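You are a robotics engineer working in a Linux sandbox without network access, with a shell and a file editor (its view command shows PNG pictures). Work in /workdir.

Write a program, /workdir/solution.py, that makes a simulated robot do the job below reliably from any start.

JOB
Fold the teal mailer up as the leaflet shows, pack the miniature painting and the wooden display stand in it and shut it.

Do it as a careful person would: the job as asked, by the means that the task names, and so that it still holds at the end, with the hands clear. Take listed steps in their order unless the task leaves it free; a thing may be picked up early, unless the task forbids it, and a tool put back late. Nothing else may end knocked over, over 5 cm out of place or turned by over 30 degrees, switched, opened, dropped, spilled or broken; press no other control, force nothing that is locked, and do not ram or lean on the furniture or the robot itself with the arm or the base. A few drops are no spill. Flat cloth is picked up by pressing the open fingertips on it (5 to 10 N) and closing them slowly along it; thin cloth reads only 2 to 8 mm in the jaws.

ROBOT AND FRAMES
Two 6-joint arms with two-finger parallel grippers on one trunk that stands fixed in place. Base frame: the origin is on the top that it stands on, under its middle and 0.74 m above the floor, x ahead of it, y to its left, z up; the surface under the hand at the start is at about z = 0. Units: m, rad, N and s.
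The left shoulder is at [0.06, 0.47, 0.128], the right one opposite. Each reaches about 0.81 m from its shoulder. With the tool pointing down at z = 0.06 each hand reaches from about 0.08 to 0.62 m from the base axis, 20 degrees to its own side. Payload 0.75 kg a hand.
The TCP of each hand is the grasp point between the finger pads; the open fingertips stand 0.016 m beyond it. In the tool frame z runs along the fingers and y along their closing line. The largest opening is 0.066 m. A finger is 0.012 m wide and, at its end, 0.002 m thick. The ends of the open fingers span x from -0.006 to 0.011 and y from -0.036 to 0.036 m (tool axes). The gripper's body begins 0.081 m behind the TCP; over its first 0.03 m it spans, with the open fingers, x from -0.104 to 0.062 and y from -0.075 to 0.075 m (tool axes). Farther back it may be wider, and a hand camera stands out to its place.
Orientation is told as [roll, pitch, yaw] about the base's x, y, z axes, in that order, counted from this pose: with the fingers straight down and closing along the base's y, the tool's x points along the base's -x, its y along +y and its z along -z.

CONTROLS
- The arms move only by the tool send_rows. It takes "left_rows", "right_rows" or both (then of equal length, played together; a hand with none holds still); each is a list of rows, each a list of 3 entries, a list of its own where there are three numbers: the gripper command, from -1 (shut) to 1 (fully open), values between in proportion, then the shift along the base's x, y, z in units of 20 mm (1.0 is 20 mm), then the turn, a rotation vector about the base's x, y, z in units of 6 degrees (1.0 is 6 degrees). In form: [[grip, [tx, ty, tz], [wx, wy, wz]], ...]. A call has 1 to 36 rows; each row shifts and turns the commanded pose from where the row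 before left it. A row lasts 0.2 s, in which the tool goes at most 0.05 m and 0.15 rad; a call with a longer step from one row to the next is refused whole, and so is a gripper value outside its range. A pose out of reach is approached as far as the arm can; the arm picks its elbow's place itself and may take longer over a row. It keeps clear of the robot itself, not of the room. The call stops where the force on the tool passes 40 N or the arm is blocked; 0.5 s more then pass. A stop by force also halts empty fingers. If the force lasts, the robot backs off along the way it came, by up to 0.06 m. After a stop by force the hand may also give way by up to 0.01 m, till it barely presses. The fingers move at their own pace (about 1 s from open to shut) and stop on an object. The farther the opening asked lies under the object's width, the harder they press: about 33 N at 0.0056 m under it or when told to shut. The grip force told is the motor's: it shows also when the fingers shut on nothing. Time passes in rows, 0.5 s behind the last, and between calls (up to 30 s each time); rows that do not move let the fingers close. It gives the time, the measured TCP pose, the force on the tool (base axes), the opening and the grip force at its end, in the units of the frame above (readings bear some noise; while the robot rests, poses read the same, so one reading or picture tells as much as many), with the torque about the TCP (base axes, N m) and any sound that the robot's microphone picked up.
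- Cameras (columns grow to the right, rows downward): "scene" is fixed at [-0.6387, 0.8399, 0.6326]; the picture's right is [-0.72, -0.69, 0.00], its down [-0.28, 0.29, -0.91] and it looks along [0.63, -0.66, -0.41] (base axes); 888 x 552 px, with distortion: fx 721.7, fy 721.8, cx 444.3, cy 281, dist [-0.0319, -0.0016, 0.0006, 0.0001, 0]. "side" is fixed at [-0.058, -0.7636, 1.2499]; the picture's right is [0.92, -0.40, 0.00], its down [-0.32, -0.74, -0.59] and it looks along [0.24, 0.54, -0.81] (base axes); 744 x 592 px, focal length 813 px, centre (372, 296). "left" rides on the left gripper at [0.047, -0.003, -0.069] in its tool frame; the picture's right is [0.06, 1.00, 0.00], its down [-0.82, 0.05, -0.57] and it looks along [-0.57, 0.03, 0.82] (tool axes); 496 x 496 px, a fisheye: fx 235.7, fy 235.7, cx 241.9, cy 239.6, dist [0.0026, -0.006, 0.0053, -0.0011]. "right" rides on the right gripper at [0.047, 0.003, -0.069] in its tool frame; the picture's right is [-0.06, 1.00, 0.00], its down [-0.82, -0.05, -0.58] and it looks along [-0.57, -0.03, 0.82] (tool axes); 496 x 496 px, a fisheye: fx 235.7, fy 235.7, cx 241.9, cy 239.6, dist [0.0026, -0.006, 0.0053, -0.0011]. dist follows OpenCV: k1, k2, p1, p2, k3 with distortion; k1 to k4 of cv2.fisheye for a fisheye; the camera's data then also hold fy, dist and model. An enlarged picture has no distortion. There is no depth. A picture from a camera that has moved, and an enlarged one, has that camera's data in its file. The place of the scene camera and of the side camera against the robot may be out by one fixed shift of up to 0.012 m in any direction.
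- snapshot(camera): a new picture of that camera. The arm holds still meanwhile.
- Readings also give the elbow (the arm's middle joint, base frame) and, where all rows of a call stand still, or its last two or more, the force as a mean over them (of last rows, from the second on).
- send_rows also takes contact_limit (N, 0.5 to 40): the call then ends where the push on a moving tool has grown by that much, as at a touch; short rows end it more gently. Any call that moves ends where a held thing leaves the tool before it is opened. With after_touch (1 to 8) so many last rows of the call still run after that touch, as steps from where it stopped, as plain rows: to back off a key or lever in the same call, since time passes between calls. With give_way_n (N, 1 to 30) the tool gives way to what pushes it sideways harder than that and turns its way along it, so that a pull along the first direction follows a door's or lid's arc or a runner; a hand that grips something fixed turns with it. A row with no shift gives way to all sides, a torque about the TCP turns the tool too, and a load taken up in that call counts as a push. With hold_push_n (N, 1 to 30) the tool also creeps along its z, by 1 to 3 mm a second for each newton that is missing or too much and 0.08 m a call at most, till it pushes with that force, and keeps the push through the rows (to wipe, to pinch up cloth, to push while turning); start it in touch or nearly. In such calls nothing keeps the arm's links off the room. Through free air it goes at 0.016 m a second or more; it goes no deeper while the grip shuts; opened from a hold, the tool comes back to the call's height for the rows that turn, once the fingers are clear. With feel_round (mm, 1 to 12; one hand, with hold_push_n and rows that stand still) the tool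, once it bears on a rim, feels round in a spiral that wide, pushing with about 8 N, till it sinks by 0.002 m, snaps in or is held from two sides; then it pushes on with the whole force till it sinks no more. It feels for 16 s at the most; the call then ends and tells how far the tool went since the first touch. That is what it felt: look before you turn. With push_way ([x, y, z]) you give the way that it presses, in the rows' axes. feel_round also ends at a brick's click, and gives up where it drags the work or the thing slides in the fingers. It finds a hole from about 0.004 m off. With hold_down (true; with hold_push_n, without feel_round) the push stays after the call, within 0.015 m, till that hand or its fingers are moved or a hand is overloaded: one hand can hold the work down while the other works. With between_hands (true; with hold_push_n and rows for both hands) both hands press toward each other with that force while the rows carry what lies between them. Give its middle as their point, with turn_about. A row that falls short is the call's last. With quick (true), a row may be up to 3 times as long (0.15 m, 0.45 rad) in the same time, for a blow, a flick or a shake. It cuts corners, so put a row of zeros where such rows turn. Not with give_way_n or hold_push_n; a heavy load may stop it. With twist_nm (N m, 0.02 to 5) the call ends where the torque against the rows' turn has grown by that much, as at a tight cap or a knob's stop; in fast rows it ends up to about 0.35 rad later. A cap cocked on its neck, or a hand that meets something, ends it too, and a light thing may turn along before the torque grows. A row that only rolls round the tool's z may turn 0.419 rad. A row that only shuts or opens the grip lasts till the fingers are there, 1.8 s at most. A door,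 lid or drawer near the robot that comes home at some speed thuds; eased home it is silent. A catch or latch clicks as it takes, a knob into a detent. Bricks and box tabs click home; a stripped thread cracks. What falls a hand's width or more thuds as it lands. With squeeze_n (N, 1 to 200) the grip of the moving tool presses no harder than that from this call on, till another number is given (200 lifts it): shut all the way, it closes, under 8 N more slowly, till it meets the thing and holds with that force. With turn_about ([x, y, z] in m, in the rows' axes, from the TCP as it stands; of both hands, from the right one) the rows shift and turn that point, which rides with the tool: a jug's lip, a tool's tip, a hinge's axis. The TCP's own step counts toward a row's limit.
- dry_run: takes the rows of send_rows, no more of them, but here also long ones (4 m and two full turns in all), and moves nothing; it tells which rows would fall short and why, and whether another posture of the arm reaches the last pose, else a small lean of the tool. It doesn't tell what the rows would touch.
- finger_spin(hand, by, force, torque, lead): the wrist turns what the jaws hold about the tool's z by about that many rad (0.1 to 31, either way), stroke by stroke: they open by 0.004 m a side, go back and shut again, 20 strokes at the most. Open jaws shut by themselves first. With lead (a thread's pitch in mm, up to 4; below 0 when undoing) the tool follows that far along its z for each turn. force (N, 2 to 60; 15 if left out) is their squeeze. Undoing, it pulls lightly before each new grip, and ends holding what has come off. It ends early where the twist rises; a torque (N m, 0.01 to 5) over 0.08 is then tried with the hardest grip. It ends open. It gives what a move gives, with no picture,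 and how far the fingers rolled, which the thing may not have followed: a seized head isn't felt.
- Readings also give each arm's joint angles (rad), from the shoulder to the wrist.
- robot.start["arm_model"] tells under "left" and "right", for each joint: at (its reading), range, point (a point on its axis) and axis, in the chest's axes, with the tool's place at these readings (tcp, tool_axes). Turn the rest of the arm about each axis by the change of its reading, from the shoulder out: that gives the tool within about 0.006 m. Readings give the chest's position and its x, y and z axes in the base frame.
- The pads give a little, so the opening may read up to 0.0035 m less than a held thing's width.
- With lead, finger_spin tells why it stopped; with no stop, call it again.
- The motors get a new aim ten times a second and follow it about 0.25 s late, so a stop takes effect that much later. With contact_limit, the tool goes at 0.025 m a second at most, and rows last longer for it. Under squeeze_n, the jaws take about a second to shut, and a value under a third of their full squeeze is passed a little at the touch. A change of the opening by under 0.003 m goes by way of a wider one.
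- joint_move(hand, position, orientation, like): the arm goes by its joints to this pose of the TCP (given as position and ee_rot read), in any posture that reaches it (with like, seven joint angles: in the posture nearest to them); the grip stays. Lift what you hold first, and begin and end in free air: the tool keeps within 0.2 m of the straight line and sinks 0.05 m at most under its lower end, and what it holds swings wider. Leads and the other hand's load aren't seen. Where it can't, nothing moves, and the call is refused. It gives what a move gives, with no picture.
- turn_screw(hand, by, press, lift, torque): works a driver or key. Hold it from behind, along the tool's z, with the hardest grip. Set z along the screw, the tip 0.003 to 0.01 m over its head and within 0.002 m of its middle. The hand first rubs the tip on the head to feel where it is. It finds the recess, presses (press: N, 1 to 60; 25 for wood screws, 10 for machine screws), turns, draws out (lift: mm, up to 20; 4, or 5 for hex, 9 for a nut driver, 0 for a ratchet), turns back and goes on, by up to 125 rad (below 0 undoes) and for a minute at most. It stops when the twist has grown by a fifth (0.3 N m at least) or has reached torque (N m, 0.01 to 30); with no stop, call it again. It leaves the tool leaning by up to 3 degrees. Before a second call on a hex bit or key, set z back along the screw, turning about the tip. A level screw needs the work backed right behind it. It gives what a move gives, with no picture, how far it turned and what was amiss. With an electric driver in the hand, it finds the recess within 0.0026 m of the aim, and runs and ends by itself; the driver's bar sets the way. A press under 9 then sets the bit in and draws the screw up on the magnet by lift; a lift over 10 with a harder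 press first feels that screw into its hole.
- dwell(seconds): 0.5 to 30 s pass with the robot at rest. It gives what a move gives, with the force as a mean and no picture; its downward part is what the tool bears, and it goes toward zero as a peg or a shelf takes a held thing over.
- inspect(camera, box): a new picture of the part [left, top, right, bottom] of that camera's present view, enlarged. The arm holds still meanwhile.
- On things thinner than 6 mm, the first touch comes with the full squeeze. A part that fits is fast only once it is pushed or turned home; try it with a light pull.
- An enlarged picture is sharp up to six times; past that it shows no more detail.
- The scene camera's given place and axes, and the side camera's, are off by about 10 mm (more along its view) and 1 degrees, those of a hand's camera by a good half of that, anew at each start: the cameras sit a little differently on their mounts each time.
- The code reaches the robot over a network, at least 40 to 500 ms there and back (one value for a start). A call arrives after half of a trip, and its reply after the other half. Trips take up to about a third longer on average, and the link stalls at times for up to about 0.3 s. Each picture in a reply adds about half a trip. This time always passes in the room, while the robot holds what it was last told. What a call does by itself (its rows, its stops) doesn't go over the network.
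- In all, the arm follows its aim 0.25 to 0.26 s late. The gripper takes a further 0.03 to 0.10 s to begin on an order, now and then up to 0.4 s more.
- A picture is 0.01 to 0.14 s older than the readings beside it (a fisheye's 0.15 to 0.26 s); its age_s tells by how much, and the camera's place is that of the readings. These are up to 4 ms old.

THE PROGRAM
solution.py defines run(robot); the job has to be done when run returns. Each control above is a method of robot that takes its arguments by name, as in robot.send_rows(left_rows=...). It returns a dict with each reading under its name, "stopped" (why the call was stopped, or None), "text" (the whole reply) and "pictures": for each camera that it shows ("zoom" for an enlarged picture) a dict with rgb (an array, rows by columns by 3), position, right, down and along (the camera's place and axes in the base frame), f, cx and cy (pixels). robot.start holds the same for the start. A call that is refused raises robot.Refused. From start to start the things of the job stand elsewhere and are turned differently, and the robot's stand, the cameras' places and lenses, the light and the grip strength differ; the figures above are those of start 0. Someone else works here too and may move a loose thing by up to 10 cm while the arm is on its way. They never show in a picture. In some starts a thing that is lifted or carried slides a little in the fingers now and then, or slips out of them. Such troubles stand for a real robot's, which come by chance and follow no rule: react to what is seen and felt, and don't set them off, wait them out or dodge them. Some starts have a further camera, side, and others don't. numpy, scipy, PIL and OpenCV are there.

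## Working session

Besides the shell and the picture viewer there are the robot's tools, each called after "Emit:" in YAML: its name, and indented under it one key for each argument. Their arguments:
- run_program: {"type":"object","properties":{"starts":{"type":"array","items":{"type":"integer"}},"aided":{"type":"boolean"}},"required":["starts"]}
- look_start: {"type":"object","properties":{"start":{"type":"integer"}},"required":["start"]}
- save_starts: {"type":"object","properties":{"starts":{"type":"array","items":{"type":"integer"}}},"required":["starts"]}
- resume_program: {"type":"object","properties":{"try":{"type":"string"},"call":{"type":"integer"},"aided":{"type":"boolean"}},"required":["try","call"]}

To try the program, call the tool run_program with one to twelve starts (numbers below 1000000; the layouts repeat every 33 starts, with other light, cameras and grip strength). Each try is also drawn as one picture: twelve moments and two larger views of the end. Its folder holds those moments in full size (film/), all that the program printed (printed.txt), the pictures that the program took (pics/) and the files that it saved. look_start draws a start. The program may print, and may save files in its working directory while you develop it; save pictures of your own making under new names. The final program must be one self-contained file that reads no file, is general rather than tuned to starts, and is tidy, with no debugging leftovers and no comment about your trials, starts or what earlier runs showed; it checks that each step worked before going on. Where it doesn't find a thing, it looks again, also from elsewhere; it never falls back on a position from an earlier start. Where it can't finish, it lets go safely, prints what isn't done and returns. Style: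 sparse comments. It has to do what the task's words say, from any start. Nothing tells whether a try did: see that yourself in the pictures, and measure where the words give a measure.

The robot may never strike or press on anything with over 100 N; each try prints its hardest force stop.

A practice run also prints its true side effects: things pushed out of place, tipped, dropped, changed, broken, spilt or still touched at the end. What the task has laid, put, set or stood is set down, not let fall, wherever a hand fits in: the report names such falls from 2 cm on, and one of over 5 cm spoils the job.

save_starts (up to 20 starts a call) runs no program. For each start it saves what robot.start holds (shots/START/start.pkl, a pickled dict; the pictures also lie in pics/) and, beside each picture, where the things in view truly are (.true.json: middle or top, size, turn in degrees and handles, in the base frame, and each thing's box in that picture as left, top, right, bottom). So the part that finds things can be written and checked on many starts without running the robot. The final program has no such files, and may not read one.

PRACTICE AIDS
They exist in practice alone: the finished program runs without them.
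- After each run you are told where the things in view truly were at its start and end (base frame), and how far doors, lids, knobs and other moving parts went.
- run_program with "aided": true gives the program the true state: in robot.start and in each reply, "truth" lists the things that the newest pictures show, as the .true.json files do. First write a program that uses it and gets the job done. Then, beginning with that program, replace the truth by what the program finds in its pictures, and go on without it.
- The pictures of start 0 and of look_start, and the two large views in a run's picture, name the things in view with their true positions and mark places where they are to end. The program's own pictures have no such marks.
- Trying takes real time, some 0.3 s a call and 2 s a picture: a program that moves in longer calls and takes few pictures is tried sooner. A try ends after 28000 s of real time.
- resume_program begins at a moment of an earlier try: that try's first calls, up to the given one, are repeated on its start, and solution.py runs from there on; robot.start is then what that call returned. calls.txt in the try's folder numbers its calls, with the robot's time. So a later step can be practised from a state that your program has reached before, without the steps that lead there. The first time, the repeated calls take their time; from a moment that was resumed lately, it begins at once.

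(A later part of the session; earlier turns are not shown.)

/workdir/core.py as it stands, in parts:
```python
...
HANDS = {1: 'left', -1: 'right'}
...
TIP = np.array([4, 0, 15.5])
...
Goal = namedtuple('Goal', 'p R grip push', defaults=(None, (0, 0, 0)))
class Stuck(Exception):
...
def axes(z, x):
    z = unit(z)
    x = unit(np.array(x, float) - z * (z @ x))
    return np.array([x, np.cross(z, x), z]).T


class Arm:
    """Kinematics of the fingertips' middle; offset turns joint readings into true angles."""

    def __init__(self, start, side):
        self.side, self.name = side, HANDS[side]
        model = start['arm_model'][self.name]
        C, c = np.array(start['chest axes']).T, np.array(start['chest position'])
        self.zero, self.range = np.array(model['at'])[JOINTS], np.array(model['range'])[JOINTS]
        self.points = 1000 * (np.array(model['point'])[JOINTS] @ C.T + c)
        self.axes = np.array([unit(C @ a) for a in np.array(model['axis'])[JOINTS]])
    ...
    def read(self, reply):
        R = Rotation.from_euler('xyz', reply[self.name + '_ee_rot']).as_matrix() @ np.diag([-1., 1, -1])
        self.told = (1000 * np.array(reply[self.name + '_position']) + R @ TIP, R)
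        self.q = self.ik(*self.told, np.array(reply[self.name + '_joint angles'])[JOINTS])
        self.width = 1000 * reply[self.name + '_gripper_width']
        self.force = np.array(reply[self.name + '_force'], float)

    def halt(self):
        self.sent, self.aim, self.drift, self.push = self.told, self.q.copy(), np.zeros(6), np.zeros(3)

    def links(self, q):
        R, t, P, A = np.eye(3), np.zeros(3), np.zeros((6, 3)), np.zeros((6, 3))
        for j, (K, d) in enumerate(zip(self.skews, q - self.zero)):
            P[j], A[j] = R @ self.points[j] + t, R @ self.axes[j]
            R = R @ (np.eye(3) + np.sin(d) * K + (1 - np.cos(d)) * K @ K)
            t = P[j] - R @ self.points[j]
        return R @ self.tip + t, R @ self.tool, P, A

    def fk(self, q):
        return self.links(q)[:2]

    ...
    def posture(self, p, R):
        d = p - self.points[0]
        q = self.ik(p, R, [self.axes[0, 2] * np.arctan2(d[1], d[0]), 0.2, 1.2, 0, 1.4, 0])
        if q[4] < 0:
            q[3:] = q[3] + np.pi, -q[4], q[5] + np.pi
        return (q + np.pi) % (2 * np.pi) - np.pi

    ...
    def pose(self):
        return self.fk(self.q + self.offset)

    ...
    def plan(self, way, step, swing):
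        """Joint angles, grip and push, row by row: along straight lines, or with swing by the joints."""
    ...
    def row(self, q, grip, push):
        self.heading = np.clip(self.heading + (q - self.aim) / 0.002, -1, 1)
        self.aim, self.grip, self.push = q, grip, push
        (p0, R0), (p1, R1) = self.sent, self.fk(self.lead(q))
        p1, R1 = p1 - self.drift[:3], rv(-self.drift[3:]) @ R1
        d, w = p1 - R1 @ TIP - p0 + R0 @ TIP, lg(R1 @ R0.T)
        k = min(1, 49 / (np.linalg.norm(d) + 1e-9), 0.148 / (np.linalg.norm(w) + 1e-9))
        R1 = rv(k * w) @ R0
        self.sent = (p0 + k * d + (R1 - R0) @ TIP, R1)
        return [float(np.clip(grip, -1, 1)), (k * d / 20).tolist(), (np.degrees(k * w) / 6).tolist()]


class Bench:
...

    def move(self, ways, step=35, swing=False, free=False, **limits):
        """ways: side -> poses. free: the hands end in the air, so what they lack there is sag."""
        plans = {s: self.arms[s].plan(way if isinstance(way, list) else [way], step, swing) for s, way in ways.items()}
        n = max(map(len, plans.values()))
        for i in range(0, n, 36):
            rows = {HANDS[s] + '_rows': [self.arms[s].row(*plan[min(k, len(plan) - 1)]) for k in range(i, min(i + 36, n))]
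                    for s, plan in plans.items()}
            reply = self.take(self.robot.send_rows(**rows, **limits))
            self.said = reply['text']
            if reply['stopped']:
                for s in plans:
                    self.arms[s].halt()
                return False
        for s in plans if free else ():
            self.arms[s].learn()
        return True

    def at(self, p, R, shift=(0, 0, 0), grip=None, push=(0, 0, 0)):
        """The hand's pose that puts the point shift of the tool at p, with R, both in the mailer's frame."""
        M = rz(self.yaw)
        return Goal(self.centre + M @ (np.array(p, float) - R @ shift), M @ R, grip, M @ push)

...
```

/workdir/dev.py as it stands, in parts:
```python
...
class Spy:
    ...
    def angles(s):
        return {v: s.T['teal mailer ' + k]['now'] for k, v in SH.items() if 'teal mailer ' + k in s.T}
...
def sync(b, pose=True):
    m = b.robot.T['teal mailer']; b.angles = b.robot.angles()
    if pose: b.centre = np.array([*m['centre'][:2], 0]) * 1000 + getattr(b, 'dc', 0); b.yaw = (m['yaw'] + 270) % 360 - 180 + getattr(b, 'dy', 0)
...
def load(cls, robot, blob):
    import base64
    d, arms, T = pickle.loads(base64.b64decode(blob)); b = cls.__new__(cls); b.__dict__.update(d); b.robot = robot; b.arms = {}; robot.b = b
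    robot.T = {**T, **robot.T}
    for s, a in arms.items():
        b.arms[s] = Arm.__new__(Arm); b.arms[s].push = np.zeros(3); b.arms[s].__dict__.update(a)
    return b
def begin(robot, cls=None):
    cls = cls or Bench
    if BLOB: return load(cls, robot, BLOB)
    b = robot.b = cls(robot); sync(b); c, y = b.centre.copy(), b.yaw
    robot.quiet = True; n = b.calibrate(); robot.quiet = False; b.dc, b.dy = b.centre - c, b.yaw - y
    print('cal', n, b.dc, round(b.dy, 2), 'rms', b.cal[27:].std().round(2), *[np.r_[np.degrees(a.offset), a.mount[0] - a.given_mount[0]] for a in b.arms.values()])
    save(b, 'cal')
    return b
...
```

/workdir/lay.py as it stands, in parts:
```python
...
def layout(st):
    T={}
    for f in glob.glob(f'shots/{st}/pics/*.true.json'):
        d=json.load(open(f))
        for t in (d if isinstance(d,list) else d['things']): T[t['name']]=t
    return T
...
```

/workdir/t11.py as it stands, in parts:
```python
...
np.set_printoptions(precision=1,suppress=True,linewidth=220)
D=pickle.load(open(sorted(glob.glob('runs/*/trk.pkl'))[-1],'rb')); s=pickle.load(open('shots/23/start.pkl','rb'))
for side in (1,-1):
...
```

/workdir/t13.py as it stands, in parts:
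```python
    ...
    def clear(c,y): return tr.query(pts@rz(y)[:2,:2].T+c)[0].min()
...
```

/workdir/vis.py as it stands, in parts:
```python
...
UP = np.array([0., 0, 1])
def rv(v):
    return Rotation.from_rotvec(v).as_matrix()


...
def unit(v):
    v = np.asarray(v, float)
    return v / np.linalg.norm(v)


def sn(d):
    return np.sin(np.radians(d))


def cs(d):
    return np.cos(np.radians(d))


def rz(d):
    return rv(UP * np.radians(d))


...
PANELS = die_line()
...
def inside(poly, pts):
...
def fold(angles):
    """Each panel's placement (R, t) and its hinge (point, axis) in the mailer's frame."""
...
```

View /workdir/runs/031_start23/film.png

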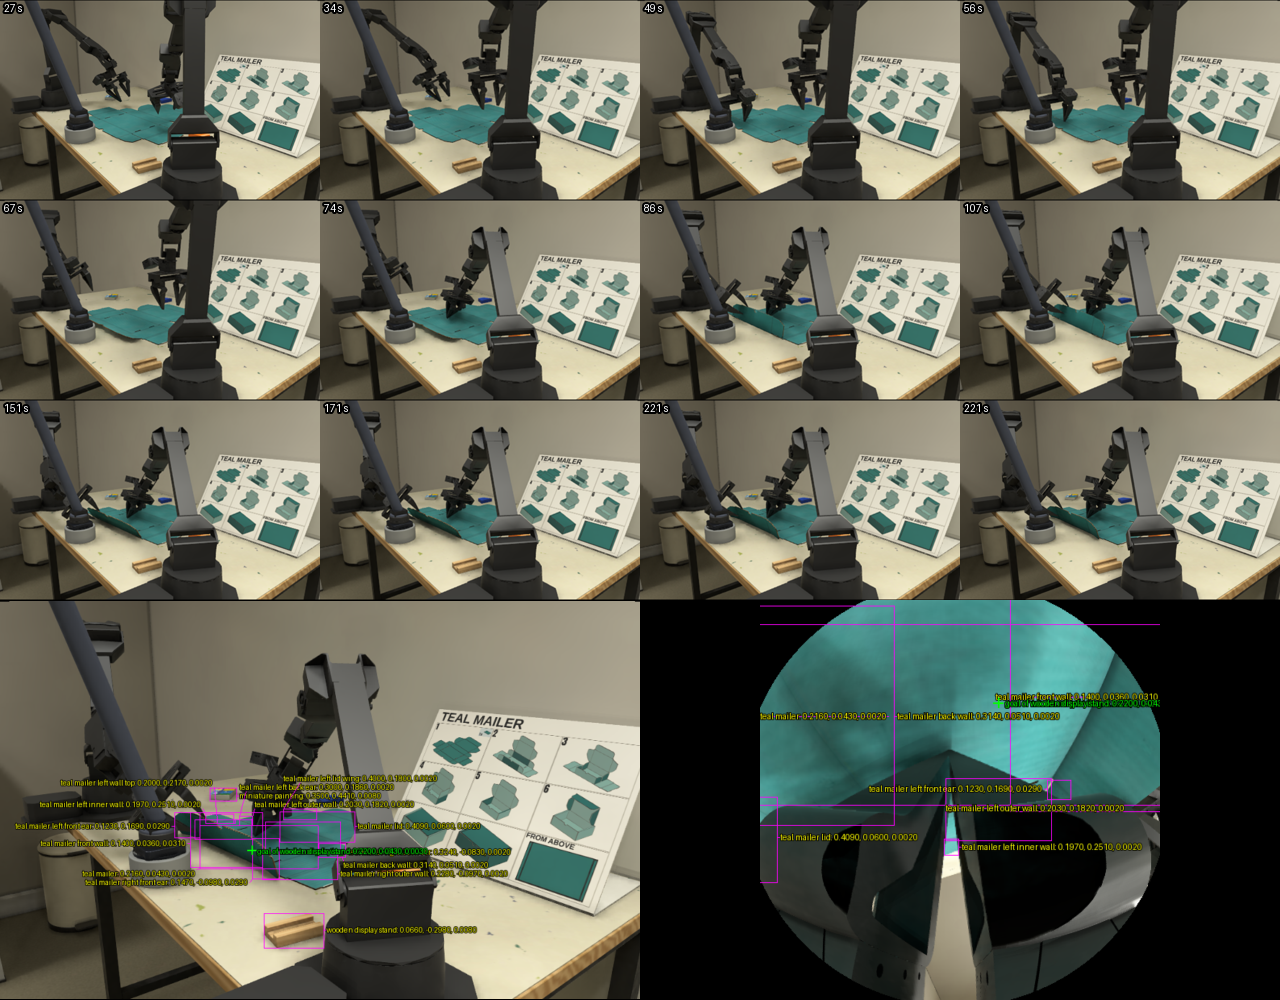

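```bash
cd /workdir && cat > sim.py <<'EOF'
from core import *
import pickle, itertools
from scipy.spatial import ConvexHull
np.set_printoptions(precision=1, suppress=True, linewidth=200)
START = pickle.load(open('shots/23/start.pkl', 'rb'))
class R0: start = START
def box(x, y, z): return np.array(list(itertools.product(x, y, z)), float)
def parts(w):
    P = {}
    for s in (1, -1):
        def ring(d): return [(x, s * y, 15.5 - d) for x in (-1.5 - d * .364, 9.5 + d * .25) for y in (w / 2 + d * .087, min(w / 2 + 2.5 + d * .445, w / 2 + 40))]
        P['tip%+d' % s] = np.array(ring(0) + ring(22)); P['fin%+d' % s] = np.array(ring(22) + ring(84) + ring(96))
    P['rail'] = box((-41, 29), (-76, 76), (-81, -104)); P['fish'] = box((29, 64), (-20, 20), (-70, -100))
    P['dummy'] = box((-65, -120), (-23, 23), (-90, -138)); P['brk'] = box((-30, -70), (-15, 15), (-104, -130))
    P['wrist'] = box((-33, 33), (-35, 35), (-104, -215))
    return {k: v - TIP for k, v in P.items()}
_c = {}
def shape(w):
    w = round(w / 3) * 3
    if w not in _c:
        P = parts(w); pts = []
        for v in P.values():
            pts += [a + (b - a) * s for a, b in itertools.combinations(v, 2) for s in np.linspace(0, 1, 2 + int(np.linalg.norm(a - b) / 14))]
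        _c[w] = (P, {k: ConvexHull(v).equations for k, v in P.items()}, np.unique(np.round(np.array(pts) / 4) * 4, axis=0))
    return _c[w]
GRID = {}
for n, P in PANELS.items():
    o = np.array(P[3], float); g = np.array([(x, y) for x in np.arange(o[:, 0].min(), o[:, 0].max(), 9) for y in np.arange(o[:, 1].min() + .1, o[:, 1].max(), 9)])
    e = np.concatenate([np.linspace(a, b, 2 + int(np.linalg.norm(a - b) / 4)) for a, b in zip(o, np.roll(o, -1, 0))])
    g = np.r_[g[inside(o, g)], e]; GRID[n] = np.c_[g, np.full(len(g), 1.5)]
POLE = np.array([(50 * cs(a), 50 * sn(a), z) for a in range(0, 360, 20) for z in range(0, 90, 12)] + [(48 - .36 * z + 25 * cs(a), 25 * sn(a), z) for a in range(0, 360, 30) for z in range(85, 500, 12)])
LEAF = np.array([(410 + .35 * z, y, z) for y in range(-500, -60, 15) for z in range(0, 270, 15)])
class Sim(Bench):
    def __init__(s, x=240, y=0, yaw=0):
        Bench.__init__(s, R0); s.centre, s.yaw = np.array([x, y, 0.]), yaw
    def dist(s, g, w, X, skip=()):
        P, E, _ = shape(w); x = (X - g[0]) @ g[1]
        return min(((x @ e[:, :3].T + e[:, 3]).max(1).min(), k) for k, e in E.items() if k[:3] not in skip)
    def cloud(s, side, g, w):
        a = s.arms[side]; q = a.posture(g[0], g[1]); P = a.links(q)[2]
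        arm = np.r_[np.linspace(P[1], P[2], 12), np.linspace(P[2], P[4], 14)]
        m = min((q - a.range[:, 0]).min(), (a.range[:, 1] - q).min(), q[2] - .3, abs(q[4]) - .12) if np.linalg.norm(a.fk(q)[0] - g[0]) < 1 else -1
        return shape(w)[2] @ g[1].T + g[0], arm, m, q
    def check(s, hands, angles, touch={}):
        """hands: side -> (goal, width); touch: side -> {panel: parts that may touch}. Returns {what: clearance}."""
        placed = fold(angles); M = rz(s.yaw); out = {}
        X = {n: (GRID[n] @ placed[n][0].T + placed[n][1]) @ M.T + s.centre for n in PANELS}
        C = {side: s.cloud(side, g, w) for side, (g, w) in hands.items()}
        for side, (g, w) in hands.items():
            h = HANDS[side][0].upper(); pts, arm, m, q = C[side]; out[h + ' joint'] = m * 150
            z, k = min(((v @ g[1].T + g[0])[:, 2].min(), k) for k, v in shape(w)[0].items() if k[:3] != 'tip'); out[f'{h} {k} table'] = z + (8 if k[:3] == 'fin' else -3)
            for nm, O in (('pole', POLE), ('leaf', LEAF)):
                d, k = s.dist(g, w, O); out[f'{h} {k} {nm}'] = d - 5
                out[f'{h} arm {nm}'] = np.linalg.norm(arm[:, None] - O[::3], axis=2).min() - 35
            for n in PANELS:
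                if X[n][:, 2].max() < 5: continue
                d, k = s.dist(g, w, X[n], touch.get(side, {}).get(n, ())); out[f'{h} {k} {n}'] = d - 1.5
                out[f'{h} arm {n}'] = np.linalg.norm(arm[12:, None] - X[n][::5], axis=2).min() - 32
            if -side in hands:
                d, k = s.dist(g, w, C[-side][0]); out[f'{h} {k} other'] = d - 8
                d, k = s.dist(g, w, C[-side][1]); out[f'{h} {k} otherarm'] = d - 40
        return out
    def worst(s, frames):
        out = {}
        for i, f in enumerate(frames):
            for k, v in s.check(*f).items():
                if v < out.get(k, (1e9,))[0]: out[k] = (v, i)
        return sorted((round(v), k, i) for k, (v, i) in out.items())
def show(W, n=7): print(' | '.join(f'{v} {k}@{i}' for v, k, i in W[:n]).replace("'", ''))
def search(make, x0, sig, sims, n=150, cap=18, seed=0):
    rg = np.random.default_rng(seed); x0, sig = np.array(x0, float), np.array(sig, float)
    def score(x):
        W = sorted(sum((s.worst(make(s, *x)) for s in sims), []))
        return -sum(max(0, cap - w[0]) ** 2 for w in W) - 3 * (((x - x0) / np.maximum(sig, 1e-9)) ** 2).sum(), W
    best = (*score(x0), x0)
    for i in range(n):
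        x = best[2] + sig * rg.normal(size=len(x0)) * (rg.random(len(x0)) < 0.4) * (1 - 0.75 * i / n)
        sc = score(x)
        if sc[0] > best[0]: best = (*sc, x)
    print(best[2].round(), round(best[0])); show(best[1]); return best[2]
def tool(lean, toward, roll):
    """Pointing lean degrees off straight down, toward the azimuth; roll 0 has the fisheye underneath."""
    return rz(toward) @ rv([0, -np.radians(lean), 0]) @ rz(roll) @ np.diag([-1., 1, -1])
def finger(R, d, w=66): return np.array([0, np.sign(R[:, 1] @ d) * w / 2, 0])
def on(name, angles, u, v, off=0):
    Q, t = fold(angles)[name][:2]; return Q @ (u, v, -off) + t
EOF
cat > d1.py <<'EOF'
from sim import *
import time
def B(s,hu,hv,hl,ht,hr,pv,pl,pt,pr,pl2,pt2):
    RH=tool(hl,ht,hr); H=s.at((hu,hv,4),RH); F=[]
    for a in (60,80,105,130):
        k=(a-60)/70; A={'back':a,'lid':5,('wing',1):19}; R=tool(pl+(pl2-pl)*k,pt+(pt2-pt)*k,pr)
        F.append(({-1:(H,0),1:(s.at(on('back',A,66.5+54,hv+np.clip(pv,-30,30),3),R),0)},A,{1:{'back':('tip',)}}))
    return F
t=time.time(); S=[Sim(240,0,0)]
print(tool(30,0,0).round(2))
search(B,[-25,30,30,30,0,20,65,-130,0,55,-130],[8,15,8,20,30,10,8,15,30,8,15],S,200); print(time.time()-t)
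def Fw(s,hu,hv,hl,ht,hr,pv,pl,pt,pr,pl2,pt2):
    RH=tool(hl,ht,hr); H=s.at((hu,hv,4),RH); F=[]
    for a in (20,45,90,128):
        k=(a-20)/108; A={'back':84,'lid':0,('wing',1):19,'front':a}; R=tool(pl+(pl2-pl)*k,pt+(pt2-pt)*k,pr)
        F.append(({-1:(H,0),1:(s.at(on('front',A,-66.5-54,hv+np.clip(pv,-40,40),3),R),0)},A,{1:{'front':('tip','fin')}}))
    return F
search(Fw,[5,10,35,90,90,30,50,-45,0,55,-45],[8,15,8,20,30,10,8,15,30,8,15],S,200)
search(Fw,[5,10,35,90,0,30,50,-45,0,55,-45],[8,15,8,20,30,10,8,15,30,8,15],S,200)
search(Fw,[5,10,35,90,-90,30,50,-45,0,55,-45],[8,15,8,20,30,10,8,15,30,8,15],S,200)
EOF
python3 d1.py
```

```text
[[-0.9  0.   0.5]
 [ 0.   1.   0. ]
 [-0.5  0.  -0.9]]
[ -24.   34.   52.   34.  -34.   27.   73. -151.  -22.   38. -161.] -2074
-7 R dummy lid@3 | -6 R dummy tuck@3 | 0 L tip+1 lid@0 | 6 L fin-1 back@0 | 6 L tip-1 (wing, 1)@0 | 7 L fish table@0 | 11 L dummy tuck@1
19.979360342025757
[ -0.  13.  18.  94.  93.  37.  47. -69. -29.  64. -38.] -449
2 R fin-1 front@3 | 9 R fish lid@0 | 12 L fish (frontear, 1)@0 | 12 R fish back@0 | 16 L tip+1 (frontear, 1)@2 | 17 L rail pole@1 | 17 R rail (frontear, -1)@3
[ 14.  31.  19.  77. 106.  35.  50. -50.  13.  64. -45.] -510
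5 R fish lid@0 | 7 L tip+1 (frontear, 1)@0 | 7 R fin+1 front@3 | 14 L rail pole@0 | 15 R fish back@0 | 15 R rail other@3 | 18 L tip+1 other@3
[  8.  23.  27.  92. -91.  28.  28. -66.  16.  43. -45.] -730
-6 R brk lid@0 | 10 R fin-1 front@3 | 14 R fish front@2 | 14 R rail back@0 | 16 L rail pole@0 | 16 L tip+1 (frontear, 1)@1 | 16 R rail (backear, -1)@0
```

```bash
cd /workdir && cat > d1.py <<'EOF'
from sim import *
print(tool(52,-90,90).round(2))
def Lf(s,hx,hv,hl,ht,hr,pu,pl,pt,k):
    hu=max(-25,hx-s.centre[0]); RH=tool(hl,ht-s.yaw,hr); H=s.at((hu,hv,4),RH); F=[]
    for a in (0,30,60,95):
        A={'back':a,'lid':a/8,('wing',1):36}; R=rv([0,-np.radians(a*k/100),0])@tool(pl,pt,90)
        p=on(('wing',1),A,pu,97+25,2)
        F.append(({-1:(H,0),1:(s.at(p,R,finger(R,-fold(A)['wing',1][0][:,2],24)),24)},A,{1:{('wing',1):('tip','fin')}}))
    return F
S=[Sim(*p) for p in [(140,33,7),(147,-36,-5),(196,-67,21),(172,101,12),(174,28,30),(205,65,-14)]]
search(Lf,[150,40,30,80,0,205,52,-90,90],[8,10,8,20,30,0,3,5,10],S,70)
EOF
python3 d1.py
```

```text
[[-1.   0.   0. ]
 [-0.   0.6 -0.8]
 [-0.  -0.8 -0.6]]
[121.  25.  48.  66.  -2. 205.  52. -90. 115.] -4108
-15 R rail pole@0 | -14 R rail pole@0 | -4 R rail pole@0 | 0 L joint@1 | 3 R rail lid@3 | 4 L joint@2 | 4 L rail pole@3
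```

```bash
cd /workdir && sed -i 's/^search(Lf.*/search(Lf,[135,0,12,90,0,205,52,-90,80],[5,10,5,15,15,0,3,8,15],S,90)/' d1.py && python3 d1.py; python3 - <<'EOF'
from lay import *
for st in (1,13,22): print([t for n,t in layout(st).items() if 'leaf' in n])
EOF
```

```text
[[-1.   0.   0. ]
 [-0.   0.6 -0.8]
 [-0.  -0.8 -0.6]]
[ 124.  -28.   35.   56.   14.  205.   55. -104.   70.] -2379
-14 R rail pole@0 | -2 R rail pole@0 | 4 R rail pole@0 | 5 L joint@2 | 5 R rail pole@0 | 8 R rail lid@3 | 10 R rail lid@3
[{'name': 'leaflet', 'centre': [0.543, -0.283, 0.133], 'size': [0.42, 0.193, 0.265], 'yaw': -91.0, 'tilt': 0, 'foot_top_z': [0.0, 0.265], 'box': [-25, 201, 108, 365]}]
[{'name': 'leaflet', 'centre': [0.523, -0.355, 0.133], 'size': [0.42, 0.193, 0.265], 'yaw': -87.0, 'tilt': 0, 'foot_top_z': [0.0, 0.265]}]
[{'name': 'leaflet', 'centre': [0.543, -0.382, 0.133], 'size': [0.42, 0.193, 0.265], 'yaw': -92.0, 'tilt': 0, 'foot_top_z': [0.0, 0.265], 'box': [-26, 213, 122, 398]}]
```

```bash
cd /workdir && sed -i 's/LEAF = np.array(\[(410 + .35 \* z/LEAF = np.array([(425 + .4 * z/' sim.py && sed -i '/^search(Lf/d' d1.py && cat >> d1.py <<'EOF'
for s in S: show(s.worst(Lf(s,137,0,5,90,0,205,54,-97,75)),4)
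def Wf(s,hu,hv,hl,ht,hr,pl,pt,pr,pl2,pt2,ear,sd):
    F=[]; H=s.at((hu,hv*sd,4),tool(hl,ht*sd,hr*sd)); e=('frontear' if ear<0 else 'backear',int(sd))
    for a in (0,45,90,132):
        k=a/132; A={'back':84,'front':84,e:a,('wing',1):19}; R=tool(pl+(pl2-pl)*k,sd*(pt+(pt2-pt)*k),pr*sd)
        F.append(({-sd:(H,0),sd:(s.at(on(e,A,ear*(66.5+36),sd*155,3),R),0)},A,{sd:{e:('tip','fin')}}))
    return F
S=[Sim(240,0,0)]
search(Wf,[-5,-20,25,90,90,50,-110,0,40,-70,1,1],[8,10,8,15,20,6,10,20,6,10,0,0],S,120)
search(Wf,[-5,-20,25,90,90,50,-65,0,40,-100,-1,1],[8,10,8,15,20,6,10,20,6,10,0,0],S,120)
EOF
python3 d1.py
```

```text
[[-1.   0.   0. ]
 [-0.   0.6 -0.8]
 [-0.  -0.8 -0.6]]
-18 R wrist tuck@3 | -17 R dummy other@3 | -11 R wrist lid@3 | -10 R arm tuck@3
-14 R wrist tuck@3 | -13 R arm tuck@3 | -12 R dummy other@3 | -12 R rail lid@3
-14 R dummy other@3 | -10 R rail lid@3 | -9 L tip-1 other@3 | -3 R wrist tuck@3
-14 R dummy other@3 | -11 R rail lid@3 | -10 L tip-1 other@3 | -3 R wrist tuck@3
-11 R dummy lid@3 | -10 L joint@1 | -9 R dummy other@3 | -5 L tip-1 other@3
-8 R rail lid@3 | -7 R wrist tuck@3 | -4 R arm tuck@3 | 0 L tip-1 other@3
[  -5.  -18.   25.   90.   90.   55. -100.   -1.   36.  -67.    1.    1.] -954
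-12 L rail (wing, 1)@3 | 13 L rail lid@3 | 15 L dummy tuck@3 | 16 L dummy (wing, 1)@1 | 16 L joint@3 | 16 R fish back@0 | 17 R fish lid@0
[-13.  -7.  26.  92.  90.  50. -80.  -9.  34. -83.  -1.   1.] -50
14 L rail (wing, 1)@2 | 16 R rail (frontear, -1)@0 | 16 R rail front@0 | 18 L fin-1 front@3 | 20 R fish back@0 | 21 R fish lid@0 | 24 L joint@0
```

```bash
cd /workdir && sed -i '/^search(Wf/d; /^for s in S: show/d; /^print(tool/d' d1.py && cat >> d1.py <<'EOF'
search(Wf,[-5,-20,25,90,90,55,-100,0,50,-40,1,1],[0,0,0,0,0,6,10,20,6,10,0,0],S,100)
search(Wf,[-5,-20,25,90,90,50,-100,-80,50,-60,1,1],[0,0,0,0,0,6,10,20,6,10,0,0],S,100)
search(Wf,[-5,-20,25,90,90,50,-100,80,50,-60,1,1],[0,0,0,0,0,6,10,20,6,10,0,0],S,100)
def B(s,hu,hv,hl,ht,hr,pv,pl,pt,pr,pl2,pt2):
    RH=tool(hl,ht,hr); H=s.at((hu,hv,4),RH); F=[]
    for a,r in ((42,90),(60,70),(80,56),(105,54),(130,54)):
        k=(a-42)/88; A={'back':a,'lid':4,('wing',1):19}; R=tool(pl+(pl2-pl)*k,pt+(pt2-pt)*k,pr)
        F.append(({-1:(H,0),1:(s.at(on('back',A,66.5+r,hv+np.clip(pv,-60,60),3),R),0)},A,{1:{'back':('tip','fin'),'lid':('tip','fin')}}))
    return F
search(B,[-25,0,45,40,-30,50,73,-145,-10,40,-150],[6,10,6,15,20,10,5,10,15,8,15],S,150)
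EOF
python3 d1.py
```

```text
[  -5.  -20.   25.   90.   90.   59. -105.    9.   45.  -44.    1.    1.] -213
7 L fish (frontear, 1)@3 | 11 L rail (wing, 1)@3 | 14 L dummy tuck@3 | 15 L dummy lid@3 | 16 L fish front@3 | 16 L joint@2 | 16 R fish back@0
[  -5.  -20.   25.   90.   90.   54. -103.  -88.   59.  -71.    1.    1.] -106
10 L fish (wing, 1)@3 | 13 L rail (frontear, 1)@3 | 16 R fish back@0 | 17 R fish lid@0 | 18 R dummy front@0 | 18 R fish (wing, -1)@0 | 19 L rail (wing, 1)@2
[  -5.  -20.   25.   90.   90.   51. -101.   82.   50.  -72.    1.    1.] -130
7 L rail (wing, 1)@3 | 16 R fish back@0 | 17 R fish lid@0 | 18 R dummy front@0 | 18 R fish (wing, -1)@0 | 19 R rail (frontear, -1)@0 | 21 L fish (frontear, 1)@3
[ -32.   25.   49.   34.  -24.   33.   83. -145.  -28.   53. -181.] -1562
-5 R dummy lid@4 | -4 R dummy tuck@4 | 3 L fish table@0 | 6 L tip-1 (wing, 1)@0 | 11 L rail lid@0 | 11 L rail tuck@0 | 15 R fin-1 table@0
```

```bash
cd /workdir && python3 - <<'EOF'
s=open('core.py').read()
s=s.replace('''class Arm:
''','''def tool(lean, toward, roll, side=1):
    """Points lean degrees off straight down, toward an azimuth; roll 0 has the camera underneath; side mirrors."""
    return rz(side * toward) @ rv([0, -np.radians(lean), 0]) @ rz(side * roll) @ np.diag([-1., 1, -1])


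def finger(R, way, width=66):
    """The tip of the finger that lies that way, in the tool's frame."""
    return np.array([0, np.sign(R[:, 1] @ way) * width / 2, 0])


class Arm:
''')
s=s.replace("if reply['stopped']:","if reply['stopped'] or 'out of reach' in self.said:")
s=s.replace('''    def at(self, p''','''    def settle(self, goals, tries=3, within=1.2):
        """Adds to the commands what the loaded hands still lack; the next move begins without it again."""
        for _ in range(tries):
            lack = {s: self.arms[s].goal[0] - self.arms[s].pose[0] for s in goals}
            if max(map(np.linalg.norm, lack.values())) < within:
                break
            for s, d in lack.items():
                self.arms[s].extra += d * min(1, 8 / np.linalg.norm(d))
            if not self.move(goals, keep=True):
                return False
        return True

    def at(self, p''')
s=s.replace("swing=False, free=False, **limits):","swing=False, free=False, keep=False, **limits):")
s=s.replace("        n = max(map(len, plans.values()))\n","        n = max(map(len, plans.values()))\n        for s in () if keep else plans:\n            self.arms[s].extra = np.zeros(3)\n")
s=s.replace("p1, R1 = p1 - self.drift[:3], rv","p1, R1 = p1 + self.extra - self.drift[:3], rv")
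s=s.replace("self.sent, self.aim, self.drift, self.push = self.told, self.q.copy(), np.zeros(6), np.zeros(3)","self.sent, self.aim = self.told, self.q.copy()\n        self.drift, self.push, self.extra = np.zeros(6), np.zeros(3), np.zeros(3)")
open('core.py','w').write(s)
s=open('sim.py').read()
s=s[:s.index('def tool(')]+s[s.index('def on('):]
open('sim.py','w').write(s)
d=open('dev.py').read()
d=d.replace("b.arms[s].push = np.zeros(3);","b.arms[s].push = np.zeros(3); b.arms[s].extra = np.zeros(3);")
d=d.replace("def begin(robot, cls=None):\n    cls = cls or Bench","class Aided(Job):\n    def look(b, *a, **k): sync(b)\ndef begin(robot, cls=Aided):")
open('dev.py','w').write(d)
EOF
cat > job.py <<'EOF'
from core import *

U, V = np.eye(3)[:2]


def rest(held):
    """The angle that a crease springs back to."""
    return np.interp(held, [17, 24, 44, 53, 73, 92, 112, 131, 149], [0, 7, 17, 23, 35, 50, 68, 86, 102])


def back_off(goal, far, grip=None):
    return Goal(goal.p - far * goal.R[:, 2], goal.R, goal.grip if grip is None else grip)


class Job(Bench):
    def go(self, ways, **how):
        if not self.move(ways, **how):
            raise Stuck('a hand was stopped on its way')

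    def park(self, *sides):
        self.go({s: Goal(np.array([190., s * 300, 170]), tool(15, -90, 0, s)) for s in sides}, swing=True, free=True)

    def approach(self, goals, far=70, near=8):
        self.go({s: back_off(g, far) for s, g in goals.items()}, swing=True, free=True)
        self.go({s: back_off(g, near) for s, g in goals.items()}, step=20, free=True)

    def leave(self, *sides, far=70):
        self.go({s: [Goal(*self.arms[s].goal), back_off(Goal(*self.arms[s].goal), far)] for s in sides}, step=20)

    def hold(self, places, force=25):
        """Presses the base down with shut fingers; places: side -> (u, v, R)."""
        goals = {s: self.at((u, v, 3 + 5.5 * abs(R[2, 0]) + 2.5 * abs(R[2, 1])), R, grip=-1) for s, (u, v, R) in places.items()}
        self.approach(goals)
        self.go({s: [g, g._replace(push=-force * UP)] for s, g in goals.items()}, step=4)

    def on(self, name, angles, u, v, R, force=0, width=0, off=0):
        """The goal that has a fingertip push on the outer face of a panel."""
        Q, t = fold({**self.angles, **angles})[name][:2]
        n = Q[:, 2]
        off += 5.5 * abs(n @ R[:, 0]) + (0 if width else 2.5 * abs(n @ R[:, 1]))
        return self.at(Q @ (u, v, -off) + t, R, finger(R, -n, width), width / 33 - 1, force * n)

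    def pry(self, side, name, along, squeeze, press):
        """Lifts a flat panel between one fingertip at its cut edge and the other on the card behind its crease."""
        _, hinge, way, outline = PANELS[name]
        way, length = np.array([*way, 0]), (np.subtract(outline, hinge) @ way).max()
        across = V if way[0] else U
        pivot = np.array([*hinge, 4]) + along * across + way * (length - max(64 - (63.5 - length) / 3, 0))
        camera = side * V if way[0] else -U

        def goal(angle, push=0, grip=None, width=66):
            R = axes(way * sn(angle - 2.5) - UP * cs(angle - 2.5), camera)
            return self.at(pivot, R, finger(R, -way, width), grip, -push * UP)
        self.approach({side: goal(0, grip=1)}, 50)
        self.go({side: [goal(0), goal(0, press / 2)]}, step=4)
        self.go({side: goal(0, press / 2, 0.4)}, squeeze_n=9)
        width = self.arms[side].width + 3
        self.go({side: goal(3, press, width=width)})
        self.go({side: goal(3, press, 0.3, width)}, squeeze_n=squeeze)
        self.go({side: [goal(a, press, width=width) for a in range(9, 46, 6)]}, step=3)
        self.go({side: [goal(45, 0, 1, width)] * 3}, squeeze_n=200)
        self.leave(side, far=50)
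        self.angles[name] = rest(45)

    def lift_lid(self):
        wing = ('wing', 1)
        self.pry(1, wing, 205, 15, 16)
        self.park(1)
        self.look()
        self.hold({-1: (max(-25, 140 - self.centre[0]), 0, tool(8, 90, 0))})

        def goal(back, flap, r, force=0):
            R = rv([0, -np.radians(0.75 * back), 0]) @ tool(54, -95, 90)
            return self.on(wing, {'back': back, 'lid': back / 9, wing: flap}, 205, 97 + r, R, force, 24)
        first = goal(0, 10, 62)
        self.approach({1: first}, near=0)
        self.go({1: [goal(0, 18, 42), goal(0, 30, 28, 1)] + [goal(a, 36, 25, 2 + a / 60) for a in range(6, 80, 12)]}, step=8)
        self.settle({1: goal(78, 36, 25, 3.3)}, 1)
        self.angles['back'] = rest(78)
        self.go({1: [goal(a, 20, 30) for a in (60, 45, 33)] + [goal(33, 10, 70)]}, step=12)
        self.leave(1, -1)
        self.park(1, -1)

    def drag(self, centre, yaw):
        places = {s: (10, s * 70, tool(35, -90, 0, s)) for s in HANDS}
        self.hold(places, 7)
        way, ways = unit(centre - self.centre), {s: [] for s in HANDS}
        poses = np.linspace([*self.centre, self.yaw], [*centre, yaw], 7)[1:]
        for *self.centre, self.yaw in poses:
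            for s, (u, v, R) in places.items():
                ways[s].append(self.at((u, v, 6), R)._replace(push=2 * way - 7 * UP))
        self.centre = np.array(centre)
        self.go(ways, step=10)
        self.leave(1, -1)
        self.park(1, -1)

    def fold_back_wall(self, held=130):
        self.hold({-1: (-28, 15, tool(46, 36, -24))})

        def goal(a, force, off=0):
            k = np.clip((a - 42) / 88, 0, 1)
            r = np.interp(a, [42, 60, 80], [90, 70, 54])
            return self.on('back', {'back': a}, 66.5 + r, 50, tool(80 - 30 * k, -145 - 25 * k, -20), force, off=off)
        start = self.angles['back']
        self.approach({1: goal(start, 0, 6)}, 90, 0)
        self.go({1: [goal(a, min(9, (a - start) / 4)) for a in np.linspace(start, held, 9)]}, step=7)
        self.settle({1: goal(held, 9)})
        self.angles['back'] = rest(held)
        self.go({1: [goal(a, max(0, (a - rest(held)) / 5)) for a in np.linspace(held, rest(held) - 10, 5)]}, step=10)
        self.leave(1, -1)
        self.park(1, -1)

    def fold_front_wall(self, held=130):
        self.pry(1, 'front', 70, 20, 28)
        self.park(1)
        self.look()
        self.hold({-1: (6, 20, tool(20, 90, 95))})

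        def goal(a, force, r=54, width=0):
            k = np.clip((a - 20) / 110, 0, 1)
            return self.on('front', {'front': a}, -66.5 - r, 65, tool(50 + 12 * k, -50 + 8 * k, 5), force, width)
        start = self.angles['front']
        self.approach({1: goal(7, 0, 85)}, 50, 0)
        self.go({1: [goal(8, 0, 58)] + [goal(a, min(9, 2 + (a - start) / 8)) for a in np.linspace(start, held, 10)]}, step=7)
        self.settle({1: goal(held, 9)})
        self.angles['front'] = rest(held)
        self.go({1: [goal(a, max(0, (a - rest(held)) / 5)) for a in np.linspace(held, rest(held) - 10, 5)]}, step=10)
        self.leave(1, -1)
        self.park(1, -1)

    def fold_ears(self, s, held=130):
        self.hold({-s: (-8, -15 * s, tool(25, 90, 90, s))}, 20)
        for name, end, poses in ((('backear', s), 1, [(51, -101, 82), (50, -70, 82)]), (('frontear', s), -1, [(50, -80, 82), (36, -85, 82)])):
            def goal(a, force, off=0):
                R = tool(*np.add(poses[0], np.subtract(poses[1], poses[0]) * max(a, 0) / 130), s)
                return self.on(name, {name: a}, end * 102, s * 155, R, force, off=off)
            start = self.angles.get(name, 0)
            self.approach({s: goal(start, 0, 12)}, near=0)
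            self.go({s: [goal(a, min(2.5, (a - start) / 15)) for a in np.linspace(start, held, 10)]}, step=9)
            self.settle({s: goal(held, 2.5)})
            self.angles[name] = rest(held)
            self.go({s: [goal(a, 0) for a in np.linspace(held, rest(held) - 15, 4)]}, step=12)
            self.leave(s, far=90)
        self.leave(-s)
        self.park(1, -1)
EOF
cat > dry.py <<'EOF'
from sim import *
from job import *
import sys
class Dry(Job, Sim):
    log = {}; stage = ''; every = 2
    def look(s, *a, **k): pass
    def settle(s, *a, **k): return True
    def move(s, ways, step=35, swing=False, **k):
        plans = {h: s.arms[h].plan(w if isinstance(w, list) else [w], step, swing) for h, w in ways.items()}
        n = max(map(len, plans.values())); s.rows = getattr(s, 'rows', 0) + n + 3
        f = sys._getframe(1)
        while f.f_code.co_name in ('go', 'park', 'approach', 'leave', 'hold'): f = f.f_back
        where = f'{f.f_code.co_name}:{f.f_lineno}'
        for i in range(n):
            for h, p in plans.items():
                a = s.arms[h]; a.aim, a.grip, a.push = p[min(i, len(p) - 1)]; a.q = a.aim; a.width = max(0, 33 * (a.grip + 1))
            if (n - 1 - i) % s.every == 0 and s.checking:
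                for key, v in s.check({h: (a.goal, a.width) for h, a in s.arms.items()}, s.angles).items():
                    if not swing and key[2:5] in ('tip', 'fin') and 'table' not in key and 'other' not in key: continue
                    if v < s.log.get(where, {}).get(key, 12): s.log.setdefault(where, {})[key] = v
        return True
    def report(s):
        for w, d in s.log.items(): print(w, ' | '.join(f'{v:.0f} {k}' for k, v in sorted(d.items(), key=lambda x: x[1])[:4]).replace("'", ''))
        s.log.clear()
EOF
cat > d2.py <<'EOF'
from dry import *
s=Dry(217,42,6); s.checking=True
s.park(1,-1); s.lift_lid(); s.drag(np.array([240,0,0.]),0); s.fold_back_wall(); s.fold_front_wall(); s.fold_ears(1); s.fold_ears(-1); s.report(); print(s.rows*.2)
EOF
python3 d2.py
```

```text
Traceback (most recent call last):
  File "/workdir/d2.py", line 3, in <module>
    s.park(1,-1); s.lift_lid(); s.drag(np.array([240,0,0.]),0); s.fold_back_wall(); s.fold_front_wall(); s.fold_ears(1); s.fold_ears(-1); s.report(); print(s.rows*.2)
                  ~~~~~~~~~~^^
  File "/workdir/job.py", line 67, in lift_lid
    self.pry(1, wing, 205, 15, 16)
    ~~~~~~~~^^^^^^^^^^^^^^^^^^^^^^
  File "/workdir/job.py", line 62, in pry
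    self.leave(side, far=50)
    ~~~~~~~~~~^^^^^^^^^^^^^^
  File "/workdir/job.py", line 28, in leave
    self.go({s: [Goal(*self.arms[s].goal), back_off(Goal(*self.arms[s].goal), far)] for s in sides}, step=20)
    ~~~~~~~^^^^^^^^^^^^^^^^^^^^^^^^^^^^^^^^^^^^^^^^^^^^^^^^^^^^^^^^^^^^^^^^^^^^^^^^^^^^^^^^^^^^^^^^^^^^^^^^^^
  File "/workdir/job.py", line 17, in go
    if not self.move(ways, **how):
           ~~~~~~~~~^^^^^^^^^^^^^
  File "/workdir/dry.py", line 9, in move
    plans = {h: s.arms[h].plan(w if isinstance(w, list) else [w], step, swing) for h, w in ways.items()}
                ~~~~~~~~~~~~~~^^^^^^^^^^^^^^^^^^^^^^^^^^^^^^^^^^^^^^^^^^^^^^^^
  File "/workdir/core.py", line 132, in plan
    raise Stuck(f'the {self.name} hand does not reach {p1.round()}')
core.Stuck: the left hand does not reach [413. 138.  57.]
```

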